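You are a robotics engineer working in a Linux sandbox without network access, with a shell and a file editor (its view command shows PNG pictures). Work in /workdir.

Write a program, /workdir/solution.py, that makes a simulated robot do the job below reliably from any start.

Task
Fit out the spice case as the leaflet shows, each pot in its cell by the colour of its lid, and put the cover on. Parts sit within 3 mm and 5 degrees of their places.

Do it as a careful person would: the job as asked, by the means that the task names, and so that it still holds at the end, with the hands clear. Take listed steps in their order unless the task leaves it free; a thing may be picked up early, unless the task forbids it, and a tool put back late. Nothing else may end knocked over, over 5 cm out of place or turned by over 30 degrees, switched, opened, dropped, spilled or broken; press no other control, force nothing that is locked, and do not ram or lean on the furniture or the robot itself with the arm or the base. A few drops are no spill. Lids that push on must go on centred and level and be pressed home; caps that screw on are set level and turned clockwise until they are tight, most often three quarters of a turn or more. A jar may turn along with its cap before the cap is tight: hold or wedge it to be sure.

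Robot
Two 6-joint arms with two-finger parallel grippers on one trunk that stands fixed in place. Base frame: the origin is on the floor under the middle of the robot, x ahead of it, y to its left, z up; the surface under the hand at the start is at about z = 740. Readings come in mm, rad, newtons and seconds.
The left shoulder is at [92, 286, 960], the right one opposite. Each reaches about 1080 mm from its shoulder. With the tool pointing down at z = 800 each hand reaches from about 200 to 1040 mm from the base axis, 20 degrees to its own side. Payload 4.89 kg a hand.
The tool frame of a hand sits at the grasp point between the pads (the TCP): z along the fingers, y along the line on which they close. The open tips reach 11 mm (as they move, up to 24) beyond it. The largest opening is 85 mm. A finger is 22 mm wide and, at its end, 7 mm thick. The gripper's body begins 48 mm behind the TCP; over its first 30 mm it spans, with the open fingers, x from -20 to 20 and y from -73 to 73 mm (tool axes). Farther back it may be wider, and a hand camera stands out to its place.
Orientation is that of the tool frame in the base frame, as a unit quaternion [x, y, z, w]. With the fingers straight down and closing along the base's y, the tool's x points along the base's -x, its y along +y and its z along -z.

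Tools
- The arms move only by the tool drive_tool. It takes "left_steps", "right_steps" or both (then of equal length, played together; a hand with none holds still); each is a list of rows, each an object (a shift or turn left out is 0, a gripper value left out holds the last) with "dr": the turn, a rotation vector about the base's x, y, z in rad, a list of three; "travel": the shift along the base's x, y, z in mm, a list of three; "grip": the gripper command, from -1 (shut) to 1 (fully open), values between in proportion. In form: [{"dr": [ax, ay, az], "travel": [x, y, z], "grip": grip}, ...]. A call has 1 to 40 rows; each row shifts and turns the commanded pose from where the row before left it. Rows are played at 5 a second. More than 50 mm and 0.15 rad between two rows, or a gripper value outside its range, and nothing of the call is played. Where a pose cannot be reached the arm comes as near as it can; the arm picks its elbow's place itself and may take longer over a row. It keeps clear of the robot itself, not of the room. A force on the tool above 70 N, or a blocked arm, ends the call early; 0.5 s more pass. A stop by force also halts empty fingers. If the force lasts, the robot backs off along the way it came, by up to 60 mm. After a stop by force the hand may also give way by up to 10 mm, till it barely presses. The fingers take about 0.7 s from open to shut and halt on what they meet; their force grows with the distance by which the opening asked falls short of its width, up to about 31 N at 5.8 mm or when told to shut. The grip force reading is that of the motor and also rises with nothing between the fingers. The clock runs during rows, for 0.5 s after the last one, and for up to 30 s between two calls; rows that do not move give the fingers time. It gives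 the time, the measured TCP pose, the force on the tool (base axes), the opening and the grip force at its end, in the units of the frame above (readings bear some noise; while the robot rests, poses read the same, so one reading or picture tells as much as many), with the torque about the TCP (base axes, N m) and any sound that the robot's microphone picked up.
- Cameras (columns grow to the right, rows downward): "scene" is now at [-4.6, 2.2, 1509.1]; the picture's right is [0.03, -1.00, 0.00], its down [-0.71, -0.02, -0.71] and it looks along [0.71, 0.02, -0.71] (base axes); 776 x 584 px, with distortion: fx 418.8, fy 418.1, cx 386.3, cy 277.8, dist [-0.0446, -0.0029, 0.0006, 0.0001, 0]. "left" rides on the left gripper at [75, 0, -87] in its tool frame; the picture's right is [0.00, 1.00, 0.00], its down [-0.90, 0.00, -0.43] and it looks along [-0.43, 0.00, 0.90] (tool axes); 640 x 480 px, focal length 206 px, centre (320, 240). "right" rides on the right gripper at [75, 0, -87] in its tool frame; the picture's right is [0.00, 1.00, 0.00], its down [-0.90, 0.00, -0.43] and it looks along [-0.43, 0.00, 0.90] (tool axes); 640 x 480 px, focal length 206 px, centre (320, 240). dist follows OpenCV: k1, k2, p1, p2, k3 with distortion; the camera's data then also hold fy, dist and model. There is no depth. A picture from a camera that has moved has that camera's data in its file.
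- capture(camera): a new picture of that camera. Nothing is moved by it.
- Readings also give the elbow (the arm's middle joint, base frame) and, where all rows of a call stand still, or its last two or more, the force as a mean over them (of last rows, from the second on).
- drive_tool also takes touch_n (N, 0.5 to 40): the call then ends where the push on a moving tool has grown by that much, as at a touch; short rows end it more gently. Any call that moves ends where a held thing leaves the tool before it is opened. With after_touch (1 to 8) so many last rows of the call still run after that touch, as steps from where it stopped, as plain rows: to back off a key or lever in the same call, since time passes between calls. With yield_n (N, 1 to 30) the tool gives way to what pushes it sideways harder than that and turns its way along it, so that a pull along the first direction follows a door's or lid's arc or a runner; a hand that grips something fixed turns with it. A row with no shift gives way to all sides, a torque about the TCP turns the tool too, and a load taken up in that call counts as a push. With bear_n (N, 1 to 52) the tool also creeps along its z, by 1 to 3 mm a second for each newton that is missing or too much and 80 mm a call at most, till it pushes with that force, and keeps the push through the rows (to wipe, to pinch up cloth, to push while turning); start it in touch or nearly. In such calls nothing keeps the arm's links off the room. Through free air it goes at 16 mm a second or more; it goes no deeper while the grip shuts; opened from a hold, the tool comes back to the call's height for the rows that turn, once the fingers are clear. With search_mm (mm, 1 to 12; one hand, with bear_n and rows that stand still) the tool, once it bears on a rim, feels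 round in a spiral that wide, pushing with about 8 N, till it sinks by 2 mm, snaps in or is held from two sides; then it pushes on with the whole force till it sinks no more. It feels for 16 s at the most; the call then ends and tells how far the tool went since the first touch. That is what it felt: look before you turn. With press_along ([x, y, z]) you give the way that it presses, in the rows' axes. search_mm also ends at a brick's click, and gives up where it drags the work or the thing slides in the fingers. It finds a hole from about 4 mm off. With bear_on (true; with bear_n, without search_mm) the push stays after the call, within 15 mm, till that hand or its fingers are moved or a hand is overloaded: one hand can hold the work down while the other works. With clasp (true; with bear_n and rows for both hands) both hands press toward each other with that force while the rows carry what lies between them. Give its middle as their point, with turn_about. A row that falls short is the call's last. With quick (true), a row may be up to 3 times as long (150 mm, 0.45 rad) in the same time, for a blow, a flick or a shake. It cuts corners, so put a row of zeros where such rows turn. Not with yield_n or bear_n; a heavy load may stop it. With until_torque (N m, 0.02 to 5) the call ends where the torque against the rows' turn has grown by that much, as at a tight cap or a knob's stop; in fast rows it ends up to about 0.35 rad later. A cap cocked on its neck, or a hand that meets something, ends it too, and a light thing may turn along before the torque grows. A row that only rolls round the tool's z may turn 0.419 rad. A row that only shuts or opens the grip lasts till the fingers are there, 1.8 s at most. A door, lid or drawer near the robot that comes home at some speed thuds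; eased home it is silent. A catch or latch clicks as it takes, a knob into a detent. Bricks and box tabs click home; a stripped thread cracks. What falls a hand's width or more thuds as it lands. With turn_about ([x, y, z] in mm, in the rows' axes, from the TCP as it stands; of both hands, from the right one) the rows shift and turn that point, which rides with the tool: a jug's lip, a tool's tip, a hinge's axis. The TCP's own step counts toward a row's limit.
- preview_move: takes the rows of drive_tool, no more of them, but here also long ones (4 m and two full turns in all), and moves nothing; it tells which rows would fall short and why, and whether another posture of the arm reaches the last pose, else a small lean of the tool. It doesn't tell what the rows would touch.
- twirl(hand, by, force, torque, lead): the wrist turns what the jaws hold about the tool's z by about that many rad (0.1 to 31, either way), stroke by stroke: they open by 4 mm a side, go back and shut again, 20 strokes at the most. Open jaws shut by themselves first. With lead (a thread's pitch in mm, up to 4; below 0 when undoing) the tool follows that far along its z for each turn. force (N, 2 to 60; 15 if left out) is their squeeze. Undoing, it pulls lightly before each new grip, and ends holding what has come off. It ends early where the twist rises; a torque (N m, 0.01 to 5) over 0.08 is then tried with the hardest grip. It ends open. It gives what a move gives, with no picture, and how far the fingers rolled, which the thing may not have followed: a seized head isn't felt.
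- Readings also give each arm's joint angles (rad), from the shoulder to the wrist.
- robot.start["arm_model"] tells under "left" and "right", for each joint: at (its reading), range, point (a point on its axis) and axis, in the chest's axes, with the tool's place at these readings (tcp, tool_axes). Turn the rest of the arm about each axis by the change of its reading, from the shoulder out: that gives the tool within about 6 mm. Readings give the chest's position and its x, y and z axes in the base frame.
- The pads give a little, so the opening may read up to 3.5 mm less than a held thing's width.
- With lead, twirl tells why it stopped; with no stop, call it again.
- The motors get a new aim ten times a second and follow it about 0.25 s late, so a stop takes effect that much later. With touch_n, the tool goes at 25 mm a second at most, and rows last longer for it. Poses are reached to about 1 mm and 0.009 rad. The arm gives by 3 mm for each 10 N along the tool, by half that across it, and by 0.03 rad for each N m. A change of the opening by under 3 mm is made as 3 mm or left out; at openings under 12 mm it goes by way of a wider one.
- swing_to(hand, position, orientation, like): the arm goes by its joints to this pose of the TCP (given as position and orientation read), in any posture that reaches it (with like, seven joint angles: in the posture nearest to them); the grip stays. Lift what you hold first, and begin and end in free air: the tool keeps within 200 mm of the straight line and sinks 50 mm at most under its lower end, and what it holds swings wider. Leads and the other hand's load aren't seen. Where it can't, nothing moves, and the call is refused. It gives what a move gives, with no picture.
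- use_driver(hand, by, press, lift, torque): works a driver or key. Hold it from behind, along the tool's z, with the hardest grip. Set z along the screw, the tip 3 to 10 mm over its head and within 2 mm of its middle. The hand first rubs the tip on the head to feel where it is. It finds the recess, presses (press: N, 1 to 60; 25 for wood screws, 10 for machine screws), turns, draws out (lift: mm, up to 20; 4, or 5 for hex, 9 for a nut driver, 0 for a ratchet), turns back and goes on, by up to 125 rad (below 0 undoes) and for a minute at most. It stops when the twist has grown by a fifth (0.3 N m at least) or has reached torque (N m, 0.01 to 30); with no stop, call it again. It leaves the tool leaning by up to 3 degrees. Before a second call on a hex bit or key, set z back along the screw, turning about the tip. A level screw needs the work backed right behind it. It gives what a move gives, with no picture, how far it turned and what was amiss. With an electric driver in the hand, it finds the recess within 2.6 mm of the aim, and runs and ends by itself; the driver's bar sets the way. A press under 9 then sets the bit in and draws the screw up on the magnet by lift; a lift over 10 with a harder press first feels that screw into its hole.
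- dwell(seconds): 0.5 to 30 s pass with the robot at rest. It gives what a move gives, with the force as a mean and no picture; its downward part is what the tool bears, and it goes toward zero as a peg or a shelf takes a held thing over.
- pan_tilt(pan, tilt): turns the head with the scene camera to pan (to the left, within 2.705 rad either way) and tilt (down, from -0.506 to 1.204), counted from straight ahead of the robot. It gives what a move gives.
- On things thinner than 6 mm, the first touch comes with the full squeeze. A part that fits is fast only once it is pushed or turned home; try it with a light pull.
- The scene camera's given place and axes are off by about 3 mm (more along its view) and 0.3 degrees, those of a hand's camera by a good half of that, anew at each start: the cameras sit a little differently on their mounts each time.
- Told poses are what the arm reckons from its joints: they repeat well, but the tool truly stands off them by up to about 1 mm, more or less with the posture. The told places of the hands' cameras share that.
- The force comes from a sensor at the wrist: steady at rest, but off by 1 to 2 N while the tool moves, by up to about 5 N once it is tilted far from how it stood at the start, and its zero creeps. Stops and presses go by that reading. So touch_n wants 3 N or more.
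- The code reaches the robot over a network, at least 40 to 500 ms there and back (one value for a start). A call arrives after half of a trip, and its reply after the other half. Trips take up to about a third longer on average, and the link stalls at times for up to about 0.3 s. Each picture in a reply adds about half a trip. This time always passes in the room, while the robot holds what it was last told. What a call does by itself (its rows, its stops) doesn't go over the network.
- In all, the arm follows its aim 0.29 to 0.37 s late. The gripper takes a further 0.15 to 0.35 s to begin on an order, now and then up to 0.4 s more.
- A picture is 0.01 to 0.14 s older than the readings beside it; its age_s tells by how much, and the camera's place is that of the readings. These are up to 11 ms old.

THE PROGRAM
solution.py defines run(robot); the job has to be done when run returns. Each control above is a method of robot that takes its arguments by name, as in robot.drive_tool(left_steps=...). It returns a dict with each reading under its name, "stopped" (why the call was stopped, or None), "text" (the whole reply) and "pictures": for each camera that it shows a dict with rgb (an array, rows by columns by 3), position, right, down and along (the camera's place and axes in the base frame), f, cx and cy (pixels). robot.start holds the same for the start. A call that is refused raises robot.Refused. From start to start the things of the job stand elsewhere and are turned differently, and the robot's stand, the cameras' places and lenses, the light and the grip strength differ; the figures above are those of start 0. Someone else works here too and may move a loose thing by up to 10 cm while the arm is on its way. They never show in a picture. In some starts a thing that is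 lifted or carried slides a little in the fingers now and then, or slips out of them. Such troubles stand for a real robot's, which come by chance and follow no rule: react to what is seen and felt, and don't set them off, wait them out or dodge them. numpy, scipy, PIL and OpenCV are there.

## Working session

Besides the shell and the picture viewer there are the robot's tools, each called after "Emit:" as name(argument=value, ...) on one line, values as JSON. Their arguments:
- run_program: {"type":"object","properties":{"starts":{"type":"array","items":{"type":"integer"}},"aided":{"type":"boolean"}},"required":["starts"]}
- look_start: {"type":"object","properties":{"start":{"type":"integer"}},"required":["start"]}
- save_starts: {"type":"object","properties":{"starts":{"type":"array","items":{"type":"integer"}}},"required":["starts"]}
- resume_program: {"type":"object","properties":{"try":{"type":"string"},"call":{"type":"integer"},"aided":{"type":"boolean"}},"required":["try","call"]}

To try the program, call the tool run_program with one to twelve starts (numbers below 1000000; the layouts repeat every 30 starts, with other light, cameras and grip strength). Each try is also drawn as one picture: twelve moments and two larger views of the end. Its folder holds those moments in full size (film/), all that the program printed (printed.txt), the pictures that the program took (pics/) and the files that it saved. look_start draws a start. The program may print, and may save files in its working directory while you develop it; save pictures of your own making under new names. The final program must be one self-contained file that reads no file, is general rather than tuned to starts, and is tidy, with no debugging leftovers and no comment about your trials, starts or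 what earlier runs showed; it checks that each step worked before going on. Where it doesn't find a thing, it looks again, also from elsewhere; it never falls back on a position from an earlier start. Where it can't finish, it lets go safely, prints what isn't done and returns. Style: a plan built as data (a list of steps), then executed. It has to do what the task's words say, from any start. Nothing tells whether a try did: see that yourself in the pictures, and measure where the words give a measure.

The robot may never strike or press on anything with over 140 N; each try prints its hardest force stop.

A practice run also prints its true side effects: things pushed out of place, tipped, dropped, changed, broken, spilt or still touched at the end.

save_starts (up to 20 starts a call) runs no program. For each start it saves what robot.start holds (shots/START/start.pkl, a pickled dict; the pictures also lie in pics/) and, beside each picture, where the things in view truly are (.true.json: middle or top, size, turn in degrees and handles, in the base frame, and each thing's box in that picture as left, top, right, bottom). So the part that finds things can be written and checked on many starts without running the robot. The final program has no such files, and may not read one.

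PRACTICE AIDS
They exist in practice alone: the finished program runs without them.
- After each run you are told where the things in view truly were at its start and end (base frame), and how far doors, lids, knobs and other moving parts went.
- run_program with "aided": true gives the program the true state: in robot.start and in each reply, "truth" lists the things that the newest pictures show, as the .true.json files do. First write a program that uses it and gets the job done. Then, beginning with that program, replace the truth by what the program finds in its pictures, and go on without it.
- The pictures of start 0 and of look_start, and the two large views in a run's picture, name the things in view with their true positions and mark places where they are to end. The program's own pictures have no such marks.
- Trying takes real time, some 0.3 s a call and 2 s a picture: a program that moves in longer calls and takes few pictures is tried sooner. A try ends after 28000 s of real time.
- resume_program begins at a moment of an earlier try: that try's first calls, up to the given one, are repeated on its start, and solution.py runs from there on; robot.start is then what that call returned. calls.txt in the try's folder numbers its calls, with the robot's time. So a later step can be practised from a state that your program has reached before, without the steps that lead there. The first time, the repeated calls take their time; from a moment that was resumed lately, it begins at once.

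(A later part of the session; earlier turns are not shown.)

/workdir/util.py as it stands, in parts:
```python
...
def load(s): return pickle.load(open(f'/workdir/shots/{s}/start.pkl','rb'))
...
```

```bash
cd /workdir && cat src/4_job.py
```

```text
# ---------------------------------------------------------------- the job

LEAFLET = (("red", "orange", "yellow", "green"),       # the lids from above, back row first
           ("teal", "blue", "purple", "pink"),
           ("brown", "black", "grey", "white"))


@dataclass
class Handling:
    """How one kind of part is gripped and brought home."""
    width: float                # between the fingers
    opening: float              # of the fingers as they come down
    tips: float                 # the height on the part that the fingertips reach down to
    turns: tuple                # the turns that leave it the same
    seatings: tuple             # those of them in which it may be put into the case
    tilt: float                 # the most that the hand may be tilted for reach
    length: float               # half of it, where its ends have to meet the case
    entry: float                # how far over its seat it begins to engage
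    accuracy: float             # how well it has to be lined up there
    play: tuple                 # how far it may have shifted in the fingers


DIVIDER_PLAY = (8, 1, 1.5, 0.003, 0.03, 0.008)
HANDLING = {
    "long divider": Handling(8, 22, 14, (0, 180), (0, 180), 30, 105, 36, 0.3, DIVIDER_PLAY),
    "short divider": Handling(8, 22, 15, (0,), (0,), 25, 81, 36, 0.3, DIVIDER_PLAY),
    "pot": Handling(42, 56, 48, tuple(range(0, 360, 15)), (45, 135, 225, 315), 15, 0, 36, 0.7,
                    (5, 1, 2, 0.003, 0.02, 1e-4)),
    "tube": Handling(24, 38, 5, (0, 180), (0, 180), 10, 75, 14, 0.6, (10, 1, 2, 1e-4, 0.02, 0.01)),
    "cover": Handling(28, 50, 53, (0, 180), (0, 180), 15, 110, 8, 0.45,
                      (3, 1, 1.5, 0.01, 0.02, 0.05)),
}


@dataclass
class Step:
    part: str
    place: np.ndarray           # in the case's frame


def build_plan():
    """The leaflet's steps in their order."""
    plan = [Step("long divider", pose(0, y, FLOOR)) for y in LONG_SLOTS]
    plan += [Step("short divider", pose(x, 18.75, FLOOR, 90)) for x in SHORT_SLOTS]
    plan += [Step(colour + " pot", pose(x, y, FLOOR))
             for y, row in zip(CELL_ROWS, LEAFLET) for x, colour in zip(CELL_COLUMNS, row)]
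    return plan + [Step("tube", pose(0, TUBE_ROW, CRADLE)), Step("cover", pose(0, 0, RIM))]


@dataclass
class Carry:
    """One way to take a thing from where it is to a place."""
    cost: float
    arm: Arm
    turn: float                 # which of the thing's like turns is gripped
    pick: np.ndarray            # the hand's pose in the frame of the thing so turned
    hold: np.ndarray            # the same once the fingers have squared it up
    seating: float              # the turn in which it is put down


def at_height(matrix, z):
    return shifted(matrix, z=z - matrix[2, 3])


class Bench:
    """The robot, and what it knows of the things on the table."""

    def __init__(self, robot, plan):
        self.robot = robot
        readings = dict(robot.start)
        self.arms = [Arm(robot, side, readings) for side in ("left", "right")]
        shapes = {shape.kind: shape for shape in (
            long_divider_shape(), short_divider_shape(), tube_shape(), cover_shape())}
        shapes.update({colour + " pot": pot_shape(colour) for colour in LID_COLOURS})
        self.case = Thing("case", case_shape())
        self.parts = [Thing(step.part, shapes[step.part]) for step in plan]
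        head = robot.start["pictures"]["scene"]
        eye, along = np.asarray(head["position"]), np.asarray(head["along"])
        self.table = table_top(eye + along * (TABLE - eye[2]) / along[2], 300, 800, 0)
        self.head_mount = np.zeros(6)
        self.overview = []

    @property
    def things(self):
        return [thing for thing in [self.case] + self.parts if thing.pose is not None]

    def take_over(self, arm):
        """Give one arm the room over the table."""
        for other in self.arms:
            if other is not arm:
                other.park()

    def look(self, arm=None):
        """A new view from a hand, or from the head."""
        camera = arm.side if arm else "scene"
        picture = self.robot.capture(camera=camera)["pictures"][camera]
        if arm:
            return View(picture, self.table, arm.mount, arm.opening)
        return View(picture, self.table, self.head_mount)

    def look_from(self, arm, hand, opening=None):
        self.take_over(arm)
        arm.travel(hand, opening)
        return self.look(arm)

    # ------------------------------------------------------------ finding things

    def find_case(self):
        """Find table and case, and learn from the case how each camera truly sits."""
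        self.take_over(None)
        scene = self.look()
        self.table = find_table(scene, self.table.pose[:2, 3]) or self.table
        score, guess = search([scene], self.case.shape, TABLE, self.table.pose[:2, 3], 600, step=4)[0]
        if score < 0.15:
            raise Trouble("the case is not in sight")
        self.case.headed = False
        for arm in sorted(self.arms, key=lambda arm: norm(arm.shoulder - guess[:3, 3])):
            x, y = guess[:2, 3]
            heading = arm.posture(guess)[0]
            views = [self.look_from(arm, pose(x, y, HOVER + rise, heading + turn, pitch), 85)
                     for rise, turn, pitch in ((70, 0, -12), (-12, -105, 0), (-12, 0, 0), (-12, 105, 0))]
            if not self.case.headed:
                self.face_case(views, guess)
            fit(views, self.case, reaches=(8, 5, 3, 2, 2, 2), calibrate=True)
            if min(fit([view], self.case, play=[1e-4] * 6, reaches=(2,)) for view in views) < 0.6:
                arm.mount[:] = 0
                raise Trouble("the views of the case do not agree")
            guess = self.case.pose
        rough = Thing("case", self.case.shape, self.case.pose)
        if fit([scene], rough, reaches=(8, 5, 3, 2)) > 0.4:
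            error = (self.case.pose - rough.pose)[:3, 3]
            self.head_mount[:3] += error @ scene.camera[:3, :3]

    def face_case(self, views, guess):
        """Settle which side of the case is its front, by its proportions and its slots."""
        place = search(views, self.case.shape, TABLE, guess[:2, 3], 130, step=2)[0][1]
        ranking = []
        for turn in (0, 90, 180, 270):
            self.case.pose = place @ pose(yaw=turn)
            support = fit(views[:1], self.case, reaches=(8, 5, 3, 2))
            ranking.append((slot_darkness(views, self.case.pose) + 0.1 * support, self.case.pose))
        ranking.sort(key=lambda pair: -pair[0])
        if ranking[0][0] < ranking[1][0] + 0.03:
            raise Trouble("it is not clear which side of the case is its front")
        self.case.pose, self.case.headed = ranking[0][1], True

    def track_case(self, view):
        """Bring the case, and what sits in it, up to date with a view."""
        before = self.case.pose
        hiding = [thing for thing in self.things if not thing.fitted or thing.shape.kind == "pot"]
        self.case.pose = at_height(before, TABLE)
        if fit([view], self.case, hiding, play=(3, 3, 0.5, 1e-4, 1e-4, 0.02)) < 0.6:
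            yaws = yaw_of(before) + np.arange(-40, 41, 2.0)
            found = sightings([view], self.case.shape, before[:2, 3], 140, 2, (), 2, yaws)
            if not found:
                self.case.pose = before
                return False
            self.case.pose = found[0][1].pose
        for part in self.parts:
            if part.fitted:
                part.pose = self.case.pose @ inv(before) @ part.pose
        return True

    def survey(self, shift=0.0):
        """Look over the whole table with all cameras and find every part that is still loose."""
        x, y = self.case.pose[:2, 3]
        views = []
        for arm in self.arms:
            side = np.sign(arm.shoulder[1])
            views += [self.look_from(arm, pose(x + ahead + shift, y + side * out, TABLE + 290, 0, -8), 85)
                      for ahead, out in ((-70, 170), (10, 360))]
        self.take_over(None)
        views.append(self.look())
        self.overview = views
        self.track_case(views[2])
        loose = [part for part in self.parts if not part.fitted]
        found = []
        for part in loose:
            part.pose, part.headed = None, False
        for shape in dict.fromkeys(part.shape for part in loose):
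            count = sum(part.shape is shape for part in loose)
            found += sightings(views, shape, self.table.pose[:2, 3], 680, 2 * count + 1, self.things, 3)
        for _, seen in sorted(found, key=lambda pair: -pair[0]):
            part = next((p for p in loose if p.shape is seen.shape and p.pose is None), None)
            if (part and self.table.distance(seen.pose[:3, 3]) < 0
                    and not any(overlap(seen, other) for other in self.things)):
                part.pose = seen.pose

    def confirm(self, view, thing):
        """Measure a loose thing in a close view; look round it if it is no longer there."""
        others = [other for other in self.things if other is not thing]
        near = yaw_of(thing.pose) + np.arange(-6, 7, 1.5) if thing.shape.period else None
        for radius, yaws, step in ((12, near, 1.0), (140, None, 2.0)):
            for merit, seen in sightings([view], thing.shape, thing.pose[:2, 3], radius,
                                         1 if radius < 50 else 4, others, step, yaws):
                if merit > 0.2 and not any(overlap(seen, other) for other in others):
                    period = thing.shape.period or 1e-6
                    turn = yaw_of(seen.pose) - yaw_of(thing.pose)
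                    thing.pose = seen.pose @ pose(yaw=wrap(turn, period) - turn)
                    return
        thing.pose = None
        raise Trouble(f"the {thing.name} is not where it was")

    def tell_ends(self, divider):
        """See from the side which end of a short divider is the stepped one."""
        arm = min(self.arms, key=lambda arm: norm(arm.shoulder - divider.pose[:3, 3]))
        for back in (0, 30, -140):
            yaw = wrap(yaw_of(divider.pose) + 90, 180)
            view = self.look_from(arm, pose(*divider.pose[:2, 3], HOVER, yaw) @ pose(-back))
            self.confirm(view, divider)
            evidence = step_evidence(view, divider, self.things)
            if abs(evidence) > 0.4:
                divider.pose = divider.pose @ pose(yaw=0 if evidence > 0 else 180)
                divider.headed = True
                return
        raise Trouble("the ends of a short divider cannot be told apart")

    # ------------------------------------------------------------ choosing how

    def room(self, hand, opening, thing):
        """The least gap between a hand at a pose and all things but one."""
        points = apply(hand, hand_points(opening))
        return min([other.distance(points).min() for other in self.things
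                    if other is not thing and apart(other.pose, hand) < 260], default=50)

    def plan_carry(self, arm, thing, start, goal, seatings):
        """The plainest grip with which an arm can take a thing at start and put it at goal."""
        how = HANDLING[thing.shape.kind]
        flips = (0, 180) if len(how.turns) == 1 else (0,)
        leans = (0, -4, 4, -8, 8) if "divider" in thing.name else (0,)

        def strain(hand, part):
            raised = shifted(hand, z=CLEAR - part[2, 3])
            if not (arm.reaches(hand) and arm.reaches(raised)):
                return np.inf
            _, spare, twist = arm.posture(raised)
            return (twist / 100) ** 2 + ramp(spare, 20, 0)

        best = None
        for tilt in sorted(np.arange(-how.tilt, how.tilt + 1, 5), key=abs):
            for flip in flips:
                if best and best.cost < abs(tilt):
                    return best
                hold = (pose(z=how.tips + 8 + abs(tilt) / 10, yaw=flip, pitch=tilt)
                        @ pose(z=fingertip(how.width) - 8))
                put_cost, seating = min((strain(goal @ pose(yaw=turn) @ hold, goal), turn)
                                        for turn in seatings)
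                for turn, lean in product(how.turns, leans) if put_cost < np.inf else ():
                    pick = pose(z=5, roll=lean) @ pose(z=-5) @ hold
                    hand = start @ pose(yaw=turn) @ pick
                    cost = abs(tilt) + 4 * abs(lean) + put_cost + strain(hand, start)
                    if cost < (best.cost if best else np.inf):
                        gap = self.room(hand, how.opening, thing)
                        cost += 12 * ramp(gap, 14, 0) ** 2
                        if gap > 1.5 and cost < (best.cost if best else np.inf):
                            best = Carry(cost, arm, turn, pick, hold, seating)
        return best

    def best_carry(self, thing, start, goal, seatings):
        ways = [self.plan_carry(arm, thing, start, goal, seatings) for arm in self.arms]
        return min(filter(None, ways), key=lambda way: way.cost, default=None)

    def free_spots(self, thing):
        """Places on the bare table, in easy reach of both arms, where a thing can stand."""
        how, step = HANDLING[thing.shape.kind], 4
        grid = square_grid(self.table.pose[:2, 3], 700, step)
        ground = np.dstack([grid, np.full(grid.shape[:2], TABLE + 10)])
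        planes = [view.level(grid, TABLE) for view in self.overview]
        bare = np.max([bare_table(cv2.blur(rgb, (2, 2))) * seen for rgb, seen in planes], 0) > 0.5
        bare &= self.table.distance(ground) < -25
        for other in self.things:
            local = np.abs(apply(inv(other.pose), ground))[..., :2]
            extent = np.max([np.abs(s.middle) + s.half for s in other.shape.solids], 0)[:2]
            bare &= (local > extent + 3).any(-1)
        room = step * cv2.distanceTransform(np.uint8(bare), cv2.DIST_L2, 5)
        farthest = np.max([norm(grid - arm.shoulder[:2], axis=-1) for arm in self.arms], 0)
        spots = []
        for yaw in range(0, 180, 15) if how.length else (0,):
            along = np.linspace(-1, 1, 15)[:, None] * how.length * pose(yaw=yaw)[:2, 0]
            gap = np.min([View.sample(room, (grid + d - grid[0, 0]) / step) for d in along], 0)
            gap = np.minimum(gap, room - (15 if how.length else 0)) - how.width / 2
            merit = np.where(gap > 6, np.minimum(gap, 35) - 0.3 * np.maximum(farthest - 850, 0)
                             - 0.02 * norm(grid - self.case.pose[:2, 3], axis=-1), -np.inf)
            for _ in range(2 if how.length else 8):
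                peak = np.unravel_index(merit.argmax(), merit.shape)
                if merit[peak] > -50:
                    spots.append((merit[peak], pose(*grid[peak], TABLE, yaw)))
                merit[norm(grid - grid[peak], axis=-1) < 40] = -np.inf
        return [spot for _, spot in sorted(spots, key=lambda pair: -pair[0])]

    def plan_relay(self, thing, goal, limit):
        """A carry to a spot from which the other arm takes the thing on more easily."""
        how = HANDLING[thing.shape.kind]
        for spot in self.free_spots(thing)[:8]:
            first = self.best_carry(thing, thing.pose, spot, how.turns)
            second = self.best_carry(thing, spot, goal, how.seatings)
            if first and second and first.arm is not second.arm and second.cost < limit:
                return first, spot
        return None

    # ------------------------------------------------------------ handling things

    def pick_up(self, thing, carry):
        """Grip a thing and lift it clear.  Returns False if it turns out to have been moved."""
        arm, how = carry.arm, HANDLING[thing.shape.kind]
        expected = thing.pose = thing.pose @ pose(yaw=carry.turn)
        self.confirm(self.look_from(arm, at_height(expected @ carry.pick, HOVER), how.opening), thing)
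        hand = thing.pose @ carry.pick
        if (apart(expected, thing.pose) > 8 or norm(turn_between(expected, thing.pose)) > 0.1
                or not arm.reaches(hand, 2)):
            thing.headed = False
            return False
        above = shifted(hand, z=32)
        arm.move(at_height(above, max(above[2, 3], HOVER - 25)), pace=SLOW)
        if arm.move(hand, pace=5, touch=5):
            thing.pose = None
            raise Trouble(f"the fingers met something on their way down to the {thing.name}")
        arm.set_opening(0)
        if abs(arm.opening - how.width) > 3.6:
            arm.set_opening(max(how.opening, arm.opening + 8))
            thing.pose = None
            raise Trouble(f"the fingers did not get hold of the {thing.name}")
        arm.held, arm.grip = thing, inv(carry.hold)
        arm.move(shifted(arm.aim, z=CLEAR - thing.pose[2, 3]), pace=SLOW)
        return True

    def bring_over(self, arm, goal):
        """Carry the held thing over a place; long things turn only on the robot's side of it."""
        target = at_height(goal, CLEAR) @ inv(arm.grip)
        waypoints = [target]
        if HANDLING[arm.held.shape.kind].length and apart(arm.aim, target) > 50:
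            lane = min(arm.aim[0, 3], target[0, 3], self.case.pose[0, 3] - 30)
            waypoints = [shifted(end, x=lane - end[0, 3]) for end in (arm.aim, target)] + waypoints
        arm.move(*waypoints, settle=2)

    def measure_held(self, arm, view):
        thing, how = arm.held, HANDLING[arm.held.shape.kind]
        support = fit([view], thing, play=how.play, reaches=(10, 6, 3, 2, 2), pivot=(0, 0, how.tips + 8))
        if support < 0.4:
            thing.pose = arm.hand @ arm.grip
            raise Trouble(f"the {thing.name} does not sit in the fingers as it should")
        arm.grip = inv(arm.hand) @ thing.pose

    def line_up(self, arm, target):
        """Bring the held thing to a pose, making up for what the arm falls short by."""
        how = HANDLING[arm.held.shape.kind]
        ends = [(-how.length, 0, 0), (how.length, 0, 0)]
        aim = target @ inv(arm.grip)
        for attempt in range(6):
            if attempt:
                aim = target @ inv(arm.held.pose) @ aim
            arm.move(*([shifted(aim, z=2)] if attempt else []), aim, pace=CREEP, settle=1)
            miss = apply(inv(target) @ arm.held.pose, ends) - ends
            if np.abs(miss[:, :2]).max() < how.accuracy:
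                return

    def lower(self, arm, goal, force=4.0):
        """Lower the held thing till it rests on something; returns its height over the goal."""
        gap = arm.held.pose[2, 3] - goal[2, 3]
        arm.move(shifted(arm.aim, z=-gap - 4), pace=CREEP, touch=force)
        return arm.held.pose[2, 3] - goal[2, 3]

    def let_go(self, arm):
        width = arm.opening
        arm.held = None
        arm.set_opening(width + 9)
        arm.move(at_height(arm.aim, max(HOVER, arm.aim[2, 3] + 40)), pace=SLOW, settle=1)

    def set_down(self, arm, spot):
        thing = arm.held
        self.bring_over(arm, spot)
        self.measure_held(arm, self.look(arm))
        arm.move(at_height(spot, CLEAR - 5) @ inv(arm.grip), pace=SLOW)
        blocked = arm.move(shifted(spot, z=8) @ inv(arm.grip), pace=5, touch=4)
        if blocked or self.lower(arm, spot) > 5:
            raise Trouble(f"something is in the way where the {thing.name} was to stand")
        self.let_go(arm)

    def insert(self, arm, place):
        """Put the held thing into its place in the case, feeling round if it catches."""
        thing, how = arm.held, HANDLING[arm.held.shape.kind]
        for _ in range(3):
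            before = self.case.pose
            self.bring_over(arm, before @ place)
            view = self.look(arm)
            self.measure_held(arm, view)
            if not self.track_case(view):
                raise Trouble("the case is not where it was")
            if apart(before @ place, self.case.pose @ place) < 8:
                break
        arm.move(at_height(self.case.pose @ place, CLEAR - 5) @ inv(arm.grip), pace=SLOW)
        if arm.move(shifted(self.case.pose @ place, z=how.entry + 8) @ inv(arm.grip), pace=5, touch=4):
            raise Trouble(f"the {thing.name} met something over the case")
        if "divider" in thing.name:
            view = self.look(arm)
            self.measure_held(arm, view)
            self.track_case(view)
        goal = self.case.pose @ place
        for dx, dy in [(0, 0), (0, 1), (0, -1), (1, 0), (-1, 0), (1, 1), (-1, -1), (1, -1), (-1, 1)]:
            self.line_up(arm, goal @ pose(2 * how.accuracy * dx, 2 * how.accuracy * dy, how.entry + 3))
            gap = self.lower(arm, goal)
            if 3 < gap < how.entry - 12:
                gap = self.lower(arm, goal, 10)
            if gap < 3:
                return
            arm.move(shifted(arm.aim, z=how.entry + 3 - gap), pace=SLOW)
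        raise Trouble(f"the {thing.name} does not go home")

    def check_seat(self, view, thing, place):
        """Whether a view shows a thing in its place in the case."""
        self.track_case(view)
        goal = thing.pose = self.case.pose @ place
        support = fit([view], thing, self.things, play=(3, 3, 1.5, 0.01, 0.02, 0.02))
        return (support > 0.4 and norm((thing.pose - goal)[:3, 3]) < 3
                and norm(turn_between(goal, thing.pose)) < np.radians(5))

    def carry_out(self, step):
        """Do one step of the plan, and see that it is done."""
        for _ in range(8):
            goal = self.case.pose @ step.place
            loose = [part for part in self.things if part.name == step.part and not part.fitted]
            if not loose:
                raise Trouble(f"no {step.part} is in sight")
            thing = min(loose, key=lambda part: (part.pose[2, 3] > TABLE + 10, part.pose[0, 3]))
            how = HANDLING[thing.shape.kind]
            if len(how.turns) == 1 and not thing.headed:
                self.tell_ends(thing)
            carry = self.best_carry(thing, thing.pose, goal, how.seatings)
            awkward = not carry or carry.cost > 0.7 * how.tilt + 4
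            relay = awkward and self.plan_relay(thing, goal, carry.cost - 4 if carry else np.inf)
            if relay:
                carry, spot = relay
                if self.pick_up(thing, carry):
                    self.set_down(carry.arm, spot @ pose(yaw=carry.seating))
            elif not carry:
                raise Trouble(f"no arm can bring the {thing.name} to its place")
            elif self.pick_up(thing, carry):
                place = step.place @ pose(yaw=carry.seating)
                self.insert(carry.arm, place)
                self.let_go(carry.arm)
                thing.fitted = True
                if not self.check_seat(self.look(carry.arm), thing, place):
                    print("SEAT?", thing.name)
                return
        raise Trouble(f"the {step.part} does not stay where it is seen")


def run(robot):
    plan = build_plan()
    bench = Bench(robot, plan)
    bench.find_case()
    bench.survey()
    for step in plan:
        for attempt in range(3):
            try:
                bench.carry_out(step)
                break
            except Trouble as trouble:
                print("TROUBLE", trouble)
                for arm in bench.arms:
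                    if arm.held:
                        bench.look(arm)
                        arm.move(shifted(arm.aim, z=40))
                        bench.look(arm)
                        bench.look()
                        return
                bench.survey()
        else:
            return
    bench.take_over(None)
```

```bash
cd /workdir && ls runs/ runs/007_start2 runs/007_start2/pics && cat runs/007_start2/printed.txt | cut -c1-220 | head -150; cat mont.py
```

```text
runs/:
002_start1
003_start1
004_start2
005_start2
006_start8
007_start2

runs/007_start2:
calls.pkl
calls.txt
film
film.png
pics
printed.txt
solution.py

runs/007_start2/pics:
000_left.json
000_left.png
000_right.json
000_right.png
000_scene.json
000_scene.png
004_scene.json
004_scene.png
006_right.json
006_right.png
009_right.json
009_right.png
012_right.json
012_right.png
015_right.json
015_right.png
020_left.json
020_left.png
023_left.json
023_left.png
026_left.json
026_left.png
029_left.json
029_left.png
031_left.json
031_left.png
034_left.json
034_left.png
038_right.json
038_right.png
041_right.json
041_right.png
043_scene.json
043_scene.png
046_left.json
046_left.png
054_left.json
054_left.png
057_left.json
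057_left.png
065_left.json
065_left.png
067_left.json
067_left.png
075_left.json
075_left.png
079_left.json
079_left.png
091_left.json
091_left.png
093_left.json
093_left.png
100_left.json
100_left.png
104_left.json
104_left.png
182_left.json
182_left.png
184_left.json
184_left.png
185_scene.json
185_scene.png
[c11 p5 t27] slots 0.363 yaw 159 sup 1.00
[c11 p5 t27] slots -0.151 yaw -111 sup 0.47
[c11 p5 t27] slots -0.268 yaw -21 sup 1.00
[c11 p5 t27] slots 0.160 yaw 69 sup 0.47
[c20 p9 t55] case (634.17 -85.54 739.84 | 158.89 0.0 -0.0) table (738.78 -43.81 740.00 | 0.00 0.0 0.0) [367.5 650. ] mounts [array([-1.05,  1.79, -6.7 , -2.27,  0.11,  1.58]), array([ 0.66, -0.42,  0.48, -1.46,  2.37,  1
[c31 p14 t76]   case change (-2.33 -0.05 0.59 | -0.26 0.0 -0.0) sup 0.95 True
[c31 p14 t76] survey cpu 17.0
[c31 p14 t76]     long divider (727.95 200.78 759.29 | 108.54 0.0 -0.0) [0.35, 0.33, 0.32, 0.3, 0.29, 0.27, 0.15, 0.11]
[c31 p14 t76]     long divider (697.77 190.54 758.97 | 108.53 0.0 -0.0) [0.35, 0.33, 0.32, 0.3, 0.29, 0.27, 0.15, 0.11]
[c31 p14 t76]     long divider (758.10 210.63 759.66 | 108.57 -0.0 -0.0) [0.35, 0.33, 0.32, 0.3, 0.29, 0.27, 0.15, 0.11]
[c31 p14 t76]     short divider (463.08 -324.10 756.67 | 67.60 -0.0 -0.0) [0.6, 0.6, 0.48, 0.27, 0.26, 0.22, 0.2, 0.19, 0.09]
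[c31 p14 t76]     short divider (492.83 -336.24 756.76 | 67.61 0.0 -0.0) [0.6, 0.6, 0.48, 0.27, 0.26, 0.22, 0.2, 0.19, 0.09]
[c31 p14 t76]     short divider (433.45 -312.27 756.00 | 67.52 0.0 0.0) [0.6, 0.6, 0.48, 0.27, 0.26, 0.22, 0.2, 0.19, 0.09]
[c31 p14 t76]     red pot (605.17 210.74 740.44 | 0.00 -0.0 -0.0) [0.37]
[c31 p14 t76]     orange pot (730.11 457.80 740.17 | 0.00 0.0 0.0) [0.65]
[c31 p14 t76]     yellow pot (445.08 233.85 739.40 | -0.00 -0.0 0.0) [0.6]
[c31 p14 t76]     green pot (608.87 426.13 739.96 | -0.00 -0.0 0.0) [0.49]
[c31 p14 t76]     teal pot (417.77 339.16 738.58 | -0.00 -0.0 0.0) [0.44]
[c31 p14 t76]     blue pot (509.67 112.96 740.01 | -0.00 0.0 0.0) [0.44]
[c31 p14 t76]     purple pot (519.47 285.20 739.70 | 0.00 0.0 0.0) [0.57]
[c31 p14 t76]     pink pot (513.94 349.50 739.92 | -0.00 -0.0 0.0) [0.67]
[c31 p14 t76]     brown pot (428.12 141.25 739.16 | 0.00 0.0 0.0) [0.4]
[c31 p14 t76]     black pot (616.69 320.07 740.05 | -0.00 -0.0 0.0) [0.45]
[c31 p14 t76]     grey pot (513.15 213.31 740.03 | 0.00 -0.0 -0.0) [0.37]
[c31 p14 t76]     white pot (606.41 105.55 740.65 | -0.00 0.0 -0.0) [0.57]
[c31 p14 t76]     tube (444.68 -32.09 751.74 | 87.19 -0.0 0.0) [0.23]
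[c31 p14 t76]     cover (704.01 -415.71 739.83 | 107.22 0.0 -0.0) [0.33]
[c31 p14 t76] STEP long divider (0.00 47.50 8.00 | 0.00 0.0 0.0)
[c31 p14 t76]   pick left cost 2.7 (0.00 0.00 38.00 | 0.00 0.0 0.0) 180 180
[c33 p15 t98]   confirm long divider (698.18 190.60 757.82 | -71.55 -0.0 -0.0) moved (0.07 0.41 -1.15 | -0.08 0.0 -0.0) [0.57, 0.48]
[c37 p15 t107]   picked True 8.0 29.1
[c39 p16 t110]   held change (1.53 -0.28 -0.72 | -0.24 -0.9 0.0) sup 0.81 8.0
[c39 p16 t110]   case change (2.56 0.01 -0.27 | 0.29 0.0 -0.0) sup 0.98 True
[c42 p17 t115]   held change (0.44 0.44 -0.30 | 0.19 -0.4 -0.0) sup 0.87 8.0
[c42 p17 t115]   case change (-0.24 -0.27 0.16 | 0.04 0.0 -0.0) sup 0.96 True
[c44 p17 t119]   lined 2 (0.17 -0.26 -0.15 | 0.01 0.0 0.1) [ 0.2  0.  -0.2] [0.   0.02 0.01]
[c45 p17 t123]   lowered () (0.23 -0.13 0.55 | 0.01 -0.3 -0.1) [-0.6  -0.12  0.9 ] [ 0.03 -0.1   0.02]
[c48 p18 t127]   case change (-0.04 0.39 -0.11 | 0.04 0.0 -0.0) sup 0.98 True
[c48 p18 t127]   seat long divider True (0.17 -0.20 0.05 | -0.06 -0.2 0.0) sup 0.96
[c48 p18 t127] STEP long divider (0.00 -5.50 8.00 | 0.00 0.0 0.0)
[c48 p18 t127]   pick left cost 2.8 (0.00 0.00 38.00 | 0.00 0.0 0.0) 180 180
[c50 p19 t131]   confirm long divider (728.54 200.59 757.92 | -71.55 -0.0 0.0) moved (0.37 0.51 -1.37 | -0.09 0.0 -0.0) [0.51, 0.45]
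[c54 p19 t140]   picked True 8.0 28.6
[c56 p20 t144]   held change (1.61 -0.31 -0.18 | -0.27 -0.0 0.0) sup 0.86 8.0
[c56 p20 t144]   case change (-0.12 -0.05 -0.25 | -0.07 0.0 -0.0) sup 1.00 True
[c59 p21 t148]   held change (0.73 0.44 2.68 | 0.17 0.0 -0.0) sup 0.88 8.0
[c59 p21 t148]   case change (0.03 -0.25 -0.01 | 0.07 0.0 -0.0) sup 1.00 True
[c65 p21 t159]   lined 6 (0.23 0.20 -0.03 | -0.31 0.0 -0.0) [-0.4  0.6 -0.6] [-0.09 -0.06  0.  ]
[c66 p21 t163]   lowered () (0.74 -0.04 1.47 | -0.31 0.0 -0.0) [-0.18  0.47  0.4 ] [-0.07 -0.15  0.01]
[c69 p22 t167]   case change (-0.14 -0.07 0.09 | -0.03 0.0 -0.0) sup 1.00 True
[c69 p22 t167]   seat long divider True (-0.01 0.02 -0.45 | -0.10 -0.4 0.0) sup 0.97
[c69 p22 t167] STEP long divider (0.00 -58.50 8.00 | 0.00 0.0 0.0)
[c69 p22 t167]   pick left cost 0.4 (0.00 0.00 38.00 | 0.00 0.0 0.0) 180 180
[c71 p23 t171]   confirm long divider (758.81 210.70 757.88 | -71.63 -0.0 0.0) moved (0.16 0.69 -1.78 | -0.20 -0.0 -0.0) [0.52, 0.45]
[c75 p23 t180]   picked True 8.0 28.7
[c77 p24 t185]   held change (1.06 -0.51 -0.11 | -0.36 -0.7 0.0) sup 0.84 8.0
[c77 p24 t185]   case change (-0.00 0.43 -0.28 | -0.04 0.0 -0.0) sup 0.99 True
[c80 p25 t189]   held change (0.35 0.54 -0.09 | 0.35 -0.2 -0.0) sup 0.93 8.0
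[c80 p25 t189]   case change (-0.09 -0.02 0.09 | 0.05 0.0 -0.0) sup 1.00 True
[c86 p25 t200]   lined 6 (-0.31 0.05 0.33 | 0.03 0.2 0.0) [ 0.2  0.5 -1.1] [-0.08  0.02  0.  ]
[c87 p25 t203]   lowered () (0.34 -0.07 13.64 | 0.03 -0.4 0.0) [-0.7   0.16  0.  ] [-0.02 -0.17  0.  ]
[c88 p25 t204]   lowered (10,) (0.47 -0.13 13.64 | 0.03 -0.4 0.0) [-0.9  0.4  0.8] [-0.06 -0.14  0.01]
[c91 p25 t209]   lined 2 (-0.16 0.06 0.33 | 0.03 0.0 -0.1) [-0.6  0.7 -0.4] [-0.1  -0.08  0.01]
[c92 p25 t212]   lowered () (0.17 0.46 13.94 | 0.03 -0.2 -0.1) [ 0.11 -0.28  0.9 ] [-0.04 -0.08 -0.04]
[c93 p25 t214]   lowered (10,) (0.10 0.45 13.83 | 0.03 -0.1 -0.2) [-0.06 -0.13  1.4 ] [-0.06 -0.07 -0.02]
[c96 p25 t219]   lined 2 (0.27 -0.06 0.23 | -0.08 0.2 -0.1) [ 0.1  1.3 -0.2] [-0.02 -0.01 -0.1 ]
[c97 p25 t222]   lowered () (0.12 -0.63 13.63 | 0.03 0.0 -0.1) [-1.12  0.96  1.2 ] [ 0.01 -0.11 -0.01]
[c98 p25 t224]   lowered (10,) (-0.10 -0.60 13.63 | 0.03 0.0 -0.1) [-0.06  0.73 -0.3 ] [-0.04 -0.05 -0.03]
[c105 p25 t235]   lined 6 (-0.43 -0.18 0.63 | 0.03 0.0 -0.1) [0.2 0.9 0.3] [ 0.12 -0.01 -0.12]
[c106 p25 t238]   lowered () (0.64 -0.41 13.53 | 0.28 -0.1 -0.2) [-0.23  0.88  0.5 ] [-0.08  0.04  0.01]
[c107 p25 t240]   lowered (10,) (0.74 -0.37 13.63 | 0.28 -0.1 -0.2) [-1.08  0.87  1.5 ] [-0.07 -0.17 -0.04]
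[c114 p25 t252]   lined 6 (-0.25 -0.11 -0.46 | 0.14 -0.1 0.2) [0.  0.7 0.1] [-0.08  0.   -0.01]
[c115 p25 t255]   lowered () (-0.40 -0.16 13.64 | 0.14 -0.1 0.2) [-0.43 -0.27  0.  ] [ 0.05 -0.08  0.  ]
[c116 p25 t256]   lowered (10,) (-0.40 -0.16 13.64 | 0.14 -0.1 0.2) [-0.32 -0.01  0.4 ] [-0.01 -0.15  0.01]
[c123 p25 t268]   lined 6 (0.07 -0.23 0.13 | -0.19 0.2 0.3) [-0.5  0.5  0.2] [-0.13 -0.06  0.03]
[c124 p25 t271]   lowered () (1.09 0.55 13.63 | -0.19 0.1 0.2) [-0.8   0.12  1.1 ] [-0.03 -0.15  0.01]
[c125 p25 t273]   lowered (10,) (1.00 0.51 13.63 | -0.19 0.1 0.2) [-0.52  0.23  0.9 ] [-0.03 -0.22  0.02]
[c128 p25 t278]   lined 2 (-0.10 -0.08 -0.47 | 0.03 0.1 -0.2) [0.6 1.8 0.3] [ 0.03  0.02 -0.14]
[c129 p25 t281]   lowered () (-0.37 -0.54 13.63 | 0.28 0.0 -0.3) [-0.59  0.42  0.8 ] [ 0.01 -0.21 -0.07]
[c130 p25 t282]   lowered (10,) (-0.40 -0.45 13.63 | 0.28 0.0 -0.3) [-0.29  0.21  1.3 ] [-0.02 -0.19 -0.04]
[c137 p25 t294]   lined 6 (-0.11 -0.38 0.93 | -0.08 0.1 -0.2) [-0.2  0.9 -0.1] [ 0.03 -0.11 -0.11]
[c138 p25 t297]   lowered () (1.43 -0.74 13.53 | 0.03 0.0 -0.2) [-0.47  1.21  0.9 ] [-0.03  0.05 -0.04]
[c139 p25 t299]   lowered (10,) (1.43 -0.74 13.43 | 0.03 0.0 -0.2) [-1.61  0.56  1.5 ] [-0.05 -0.29 -0.05]
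[c145 p25 t309]   lined 5 (-0.10 0.11 -0.06 | -0.08 -0.2 -0.4) [-0.7  0.4 -0.2] [-0.06 -0.1   0.01]
[c146 p25 t312]   lowered () (-0.34 0.08 13.34 | -0.08 -0.2 -0.2) [ 0.04 -0.09  0.9 ] [-0.03 -0.06  0.02]
[c147 p25 t314]   lowered (10,) (-0.29 -0.09 13.34 | -0.08 -0.2 -0.4) [-1.04 -0.08  1.8 ] [-0.02 -0.23 -0.01]
[c148 p25 t316]   ! carry_out the long divider does not go home sup 1.00
TROUBLE the long divider does not go home
[c152 p28 t317] END real 347 cpu 24
                                                                                                                                                                                                                            
import sys,cv2,numpy as np,glob
# usage: mont.py out cols scale rot files...
out,cols,sc,rot=sys.argv[1],int(sys.argv[2]),float(sys.argv[3]),int(sys.argv[4])
ims=[]
for f in sys.argv[5:]:
    im=cv2.imread(f)
    if rot: im=im[::-1,::-1]
    im=cv2.resize(im,(int(640*sc),int(480*sc)),interpolation=cv2.INTER_CUBIC if sc>1 else cv2.INTER_AREA)
    cv2.putText(im,f.split('/')[-1],(3,14),0,0.5,(0,0,255),1); ims.append(im)
while len(ims)%cols: ims.append(ims[0]*0)
cv2.imwrite(out,np.vstack([np.hstack(ims[i:i+cols]) for i in range(0,len(ims),cols)]))
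```

```bash
cd /workdir && P=runs/007_start2/pics && python3 mont.py /tmp/m.png 2 1.2 0 $P/100_left.png $P/104_left.png $P/182_left.png $P/184_left.png; python3 - <<'E'
import pickle
L=pickle.load(open('/workdir/runs/007_start2/calls.pkl','rb'))
for i in range(74,92):
    n,kw,r=L[i]
    print(i,n,{k:(len(v) if isinstance(v,list) else v) for k,v in kw.items()},r.get('clock'),r.get('left_position'),r.get('left_wrist_force'),r.get('left_grip_width'),r.get('left_grip_force'),r['stopped'])
print(L[87][2]['text'])
E
```

```text
74 drive_tool {'left_steps': 1} 178.3 [757.5, 211.3, 796.2] [-0.2, 0.4, 0.0] 8.0 28.0 None
75 drive_tool {'left_steps': 6} 180.5 [757.3, 211.6, 864.4] [-0.2, 0.0, 0.0] 8.0 28.7 None
76 drive_tool {'left_steps': 16} 184.8 [654.5, -29.4, 863.9] [-0.2, 0.0, -0.1] 8.0 29.1 None
77 capture {'camera': 'left'} None None None None None None
78 drive_tool {'left_steps': 1} 186.7 [654.4, -29.5, 859.0] [-0.4, 0.4, -0.3] 8.0 28.7 None
79 drive_tool {'left_steps': 6, 'touch_n': 4} 189.0 [653.8, -29.6, 830.2] [-0.6, 0.5, 0.3] 8.0 28.7 None
80 capture {'camera': 'left'} None None None None None None
81 drive_tool {'left_steps': 3} 191.3 [653.3, -29.7, 825.4] [0.0, 0.1, 0.0] 8.0 28.6 None
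82 drive_tool {'left_steps': 3} 193.0 [655.0, -31.7, 825.2] [-0.3, 0.0, 0.1] 8.0 28.2 None
83 drive_tool {'left_steps': 3} 194.7 [654.7, -30.4, 824.3] [-0.2, 0.0, -0.1] 8.0 28.7 None
84 drive_tool {'left_steps': 3} 196.3 [654.5, -31.2, 825.3] [-0.4, 0.1, -0.3] 8.0 28.8 None
85 drive_tool {'left_steps': 3} 197.9 [654.5, -30.8, 825.5] [-0.6, -0.1, -0.8] 8.0 29.0 None
86 drive_tool {'left_steps': 3} 199.6 [654.5, -30.8, 825.4] [0.2, 0.5, -1.1] 8.0 29.2 None
87 drive_tool {'left_steps': 15, 'touch_n': 4.0} 202.8 [654.7, -31.0, 799.7] [-0.6, 0.4, 0.0] 8.0 29.1 stopped in row 11 (left hand): the force on the tool changed by as much as was asked; the commanded pose now lies on the row's line, as far along as the tool got
88 drive_tool {'left_steps': 6, 'touch_n': 10} 204.5 [654.8, -31.1, 799.7] [-0.7, 0.7, 0.8] 8.0 29.5 stopped in row 4 (left hand): the force on the tool changed by as much as was asked; the commanded pose now lies on the row's line, as far along as the tool got
89 drive_tool {'left_steps': 3} 206.2 [654.9, -31.2, 824.9] [-0.3, 0.6, -0.5] 8.0 28.8 None
90 drive_tool {'left_steps': 2} 207.6 [654.1, -30.0, 824.5] [-0.4, 0.3, -0.6] 8.0 29.0 None
91 drive_tool {'left_steps': 3} 209.3 [654.8, -30.2, 825.4] [-0.6, 0.7, -0.4] 8.0 28.5 None
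clock: 202.8
left_position: [654.7, -31.0, 799.7]
left_orientation: [0.182, 0.983, 0.001, -0.004]
left_wrist_force: [-0.6, 0.4, 0.0]
left_moment: [-0.08, -0.15, 0.0]
left_grip_width: 8.0
left_grip_force: 29.1
left_joint angles: [0.468, 0.805, 0.0, 1.337, 2.135, 1.571, 0.103]
left_elbow: [330.1, 275.9, 1255.1]
right_position: [329.4, -504.0, 1001.2]
right_orientation: [0.0, 1.0, -0.001, -0.001]
right_wrist_force: [0.2, 0.9, 0.1]
right_moment: [-0.14, 0.05, -0.01]
right_grip_width: 85.1
right_grip_force: 0.1
right_joint angles: [-0.794, -0.592, 0.0, 2.34, 1.749, 1.574, -0.794]
right_elbow: [-100.9, -246.0, 1312.8]
left joints allow a turn about the tool's z of: [3.142, -2.967]
chest position: [-0.1, -0.1, 960.2]
chest axes: [[1.0, 0.0, 0.0], [0.0, 1.0, 0.0], [0.0, 0.0, 1.0]]
head pan, tilt: [-0.086, 0.895]
stopped in row 11 (left hand): the force on the tool changed by as much as was asked; the commanded pose now lies on the row's line, as far along as the tool got
```

View /tmp/m.png

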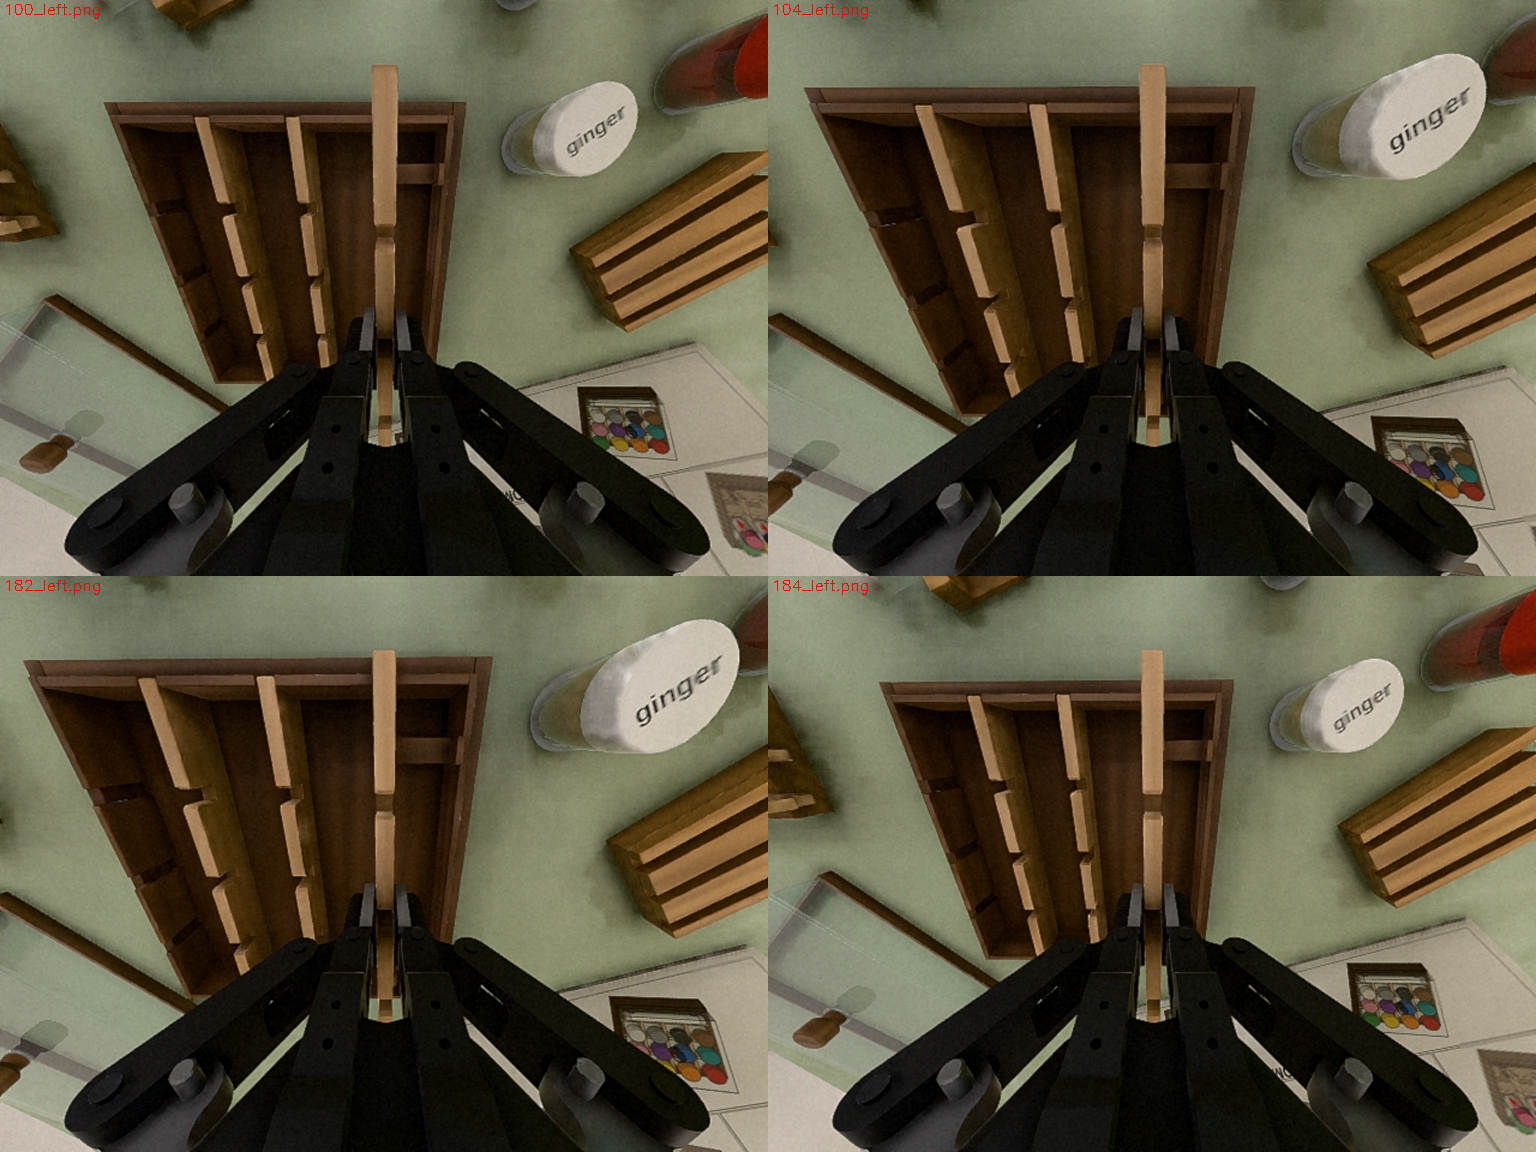

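```bash
cd /workdir && cat runs/007_start2/pics/104_left.json; sed -n 38,52p runs/007_start2/calls.txt | cut -c1-200; python3 - <<'E'
import cv2
im=cv2.imread('/workdir/runs/007_start2/pics/026_left.png')
im2=cv2.imread('/workdir/runs/007_start2/pics/182_left.png')
import numpy as np
f=lambda a:(255*(a/255.)**0.55).astype('uint8')
a=cv2.resize(f(im[40:240,130:510]),None,fx=4,fy=4,interpolation=cv2.INTER_CUBIC)
b=cv2.resize(f(im2[50:250,10:390]),None,fx=4,fy=4,interpolation=cv2.INTER_CUBIC)
cv2.imwrite('/tmp/m.png',np.vstack([a,b]))
E
```

```text
{"position": [585.5, -2.2, 917.0], "right": [0.3581, 0.9337, -0.0022], "down": [0.8468, -0.3237, 0.422], "along": [0.3933, -0.153, -0.9066], "f": 206.3, "cx": 320.0, "cy": 240.0, "age_s": 0.091}38 110.5 s drive_tool
39 110.8 s capture
40 112.3 s drive_tool
41 114.6 s drive_tool
42 115.0 s capture
43 117.0 s drive_tool
44 118.7 s drive_tool
45 122.8 s drive_tool
46 124.4 s drive_tool
47 127.1 s drive_tool
48 127.5 s capture
49 130.8 s drive_tool
50 131.2 s capture
51 133.3 s drive_tool
52 136.1 s drive_tool
```

View /tmp/m.png

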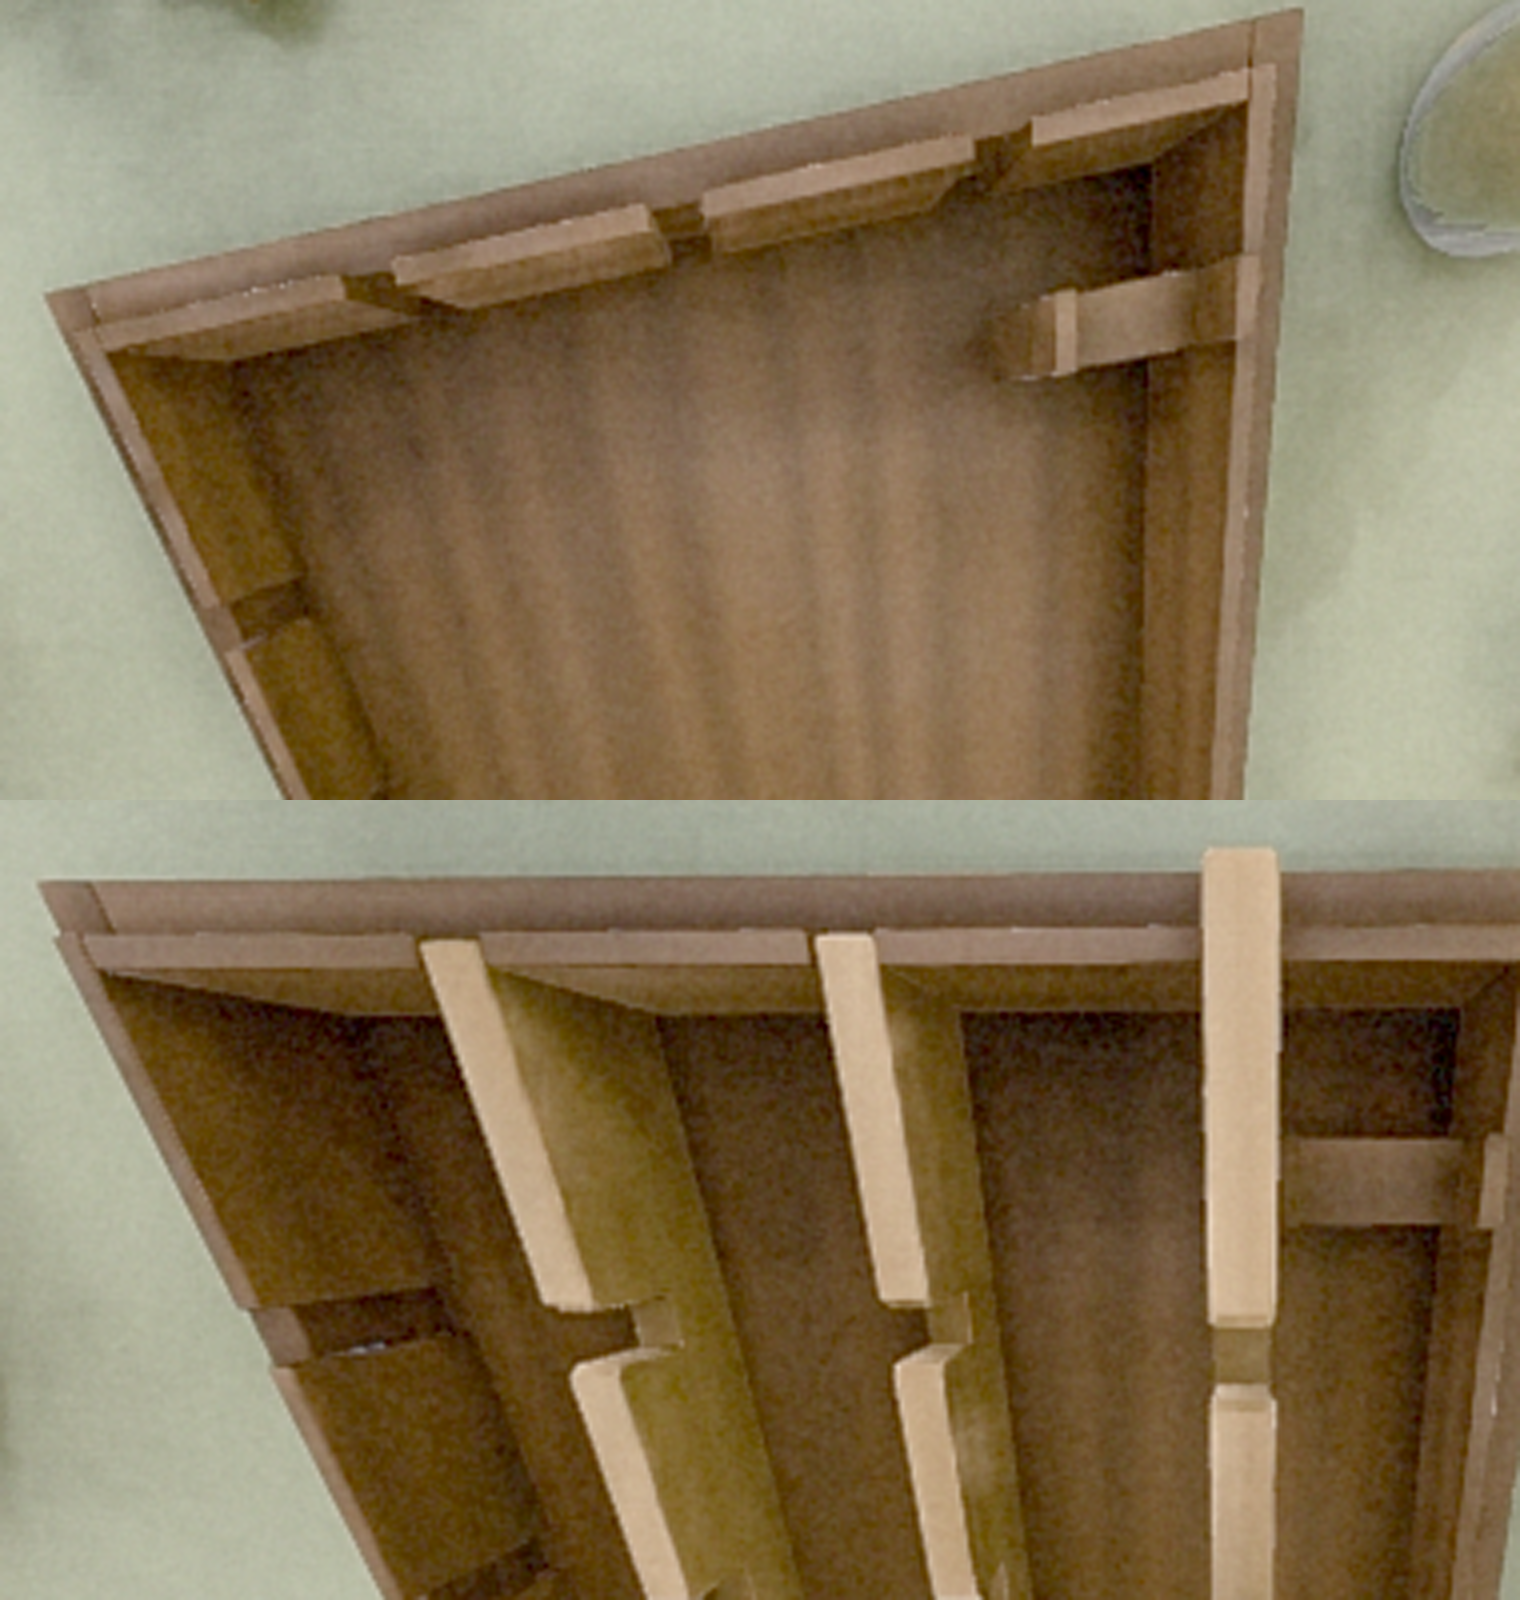

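```bash
cd /workdir && cat > solution.py <<'E'
import numpy as np
def run(robot):
    a=np.radians(158.9); ex=np.array([np.cos(a),np.sin(a),0]); ey=np.array([-np.sin(a),np.cos(a),0]); ez=np.array([0,0,1.])
    p0=np.array(robot.start['left_position']); R=np.array([ex,ey,ez])
    def show(tag,r):
        print(tag,np.round(R@(np.array(r['left_position'])-p0),1),r['left_orientation'],np.round(R@r['left_wrist_force'],1),np.round(R@r['left_moment'],2),(r['stopped'] or '')[:20],flush=True)
    def go(v,n=1,dr=0,still=0,**k):
        return robot.drive_tool(left_steps=[{'travel':list(v/n),'dr':[0,0,dr/n]}]*n+[{}]*still,**k)
    for dx,dy,yaw in [(0,0,0),(0,1,0),(0,1.8,0),(0,-1.8,0),(0,2.6,0),(0,0,0.8),(0,1.2,0.7)]:
        off=dx*ex+dy*ey
        show('off %s'%((dx,dy,yaw),),go(off,1,np.radians(yaw),3))
        show('  down',go(-9*ez,4,0,3))
        show('  up',go(9*ez,2,0,3))
        go(-off,1,-np.radians(yaw))
    robot.capture(camera='left')
    for dx in (1,-1,1.8,-1.8,2.8):
        off=dx*ex
        show('offx %s'%dx,go(off,1,0,3))
        show('  down',go(-16*ez,6,0,3))
        show('  up',go(16*ez,2,0,3))
        go(-off)
    robot.capture(camera='left')
    print(' '*3000)
E
```

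```text
(no output)
```

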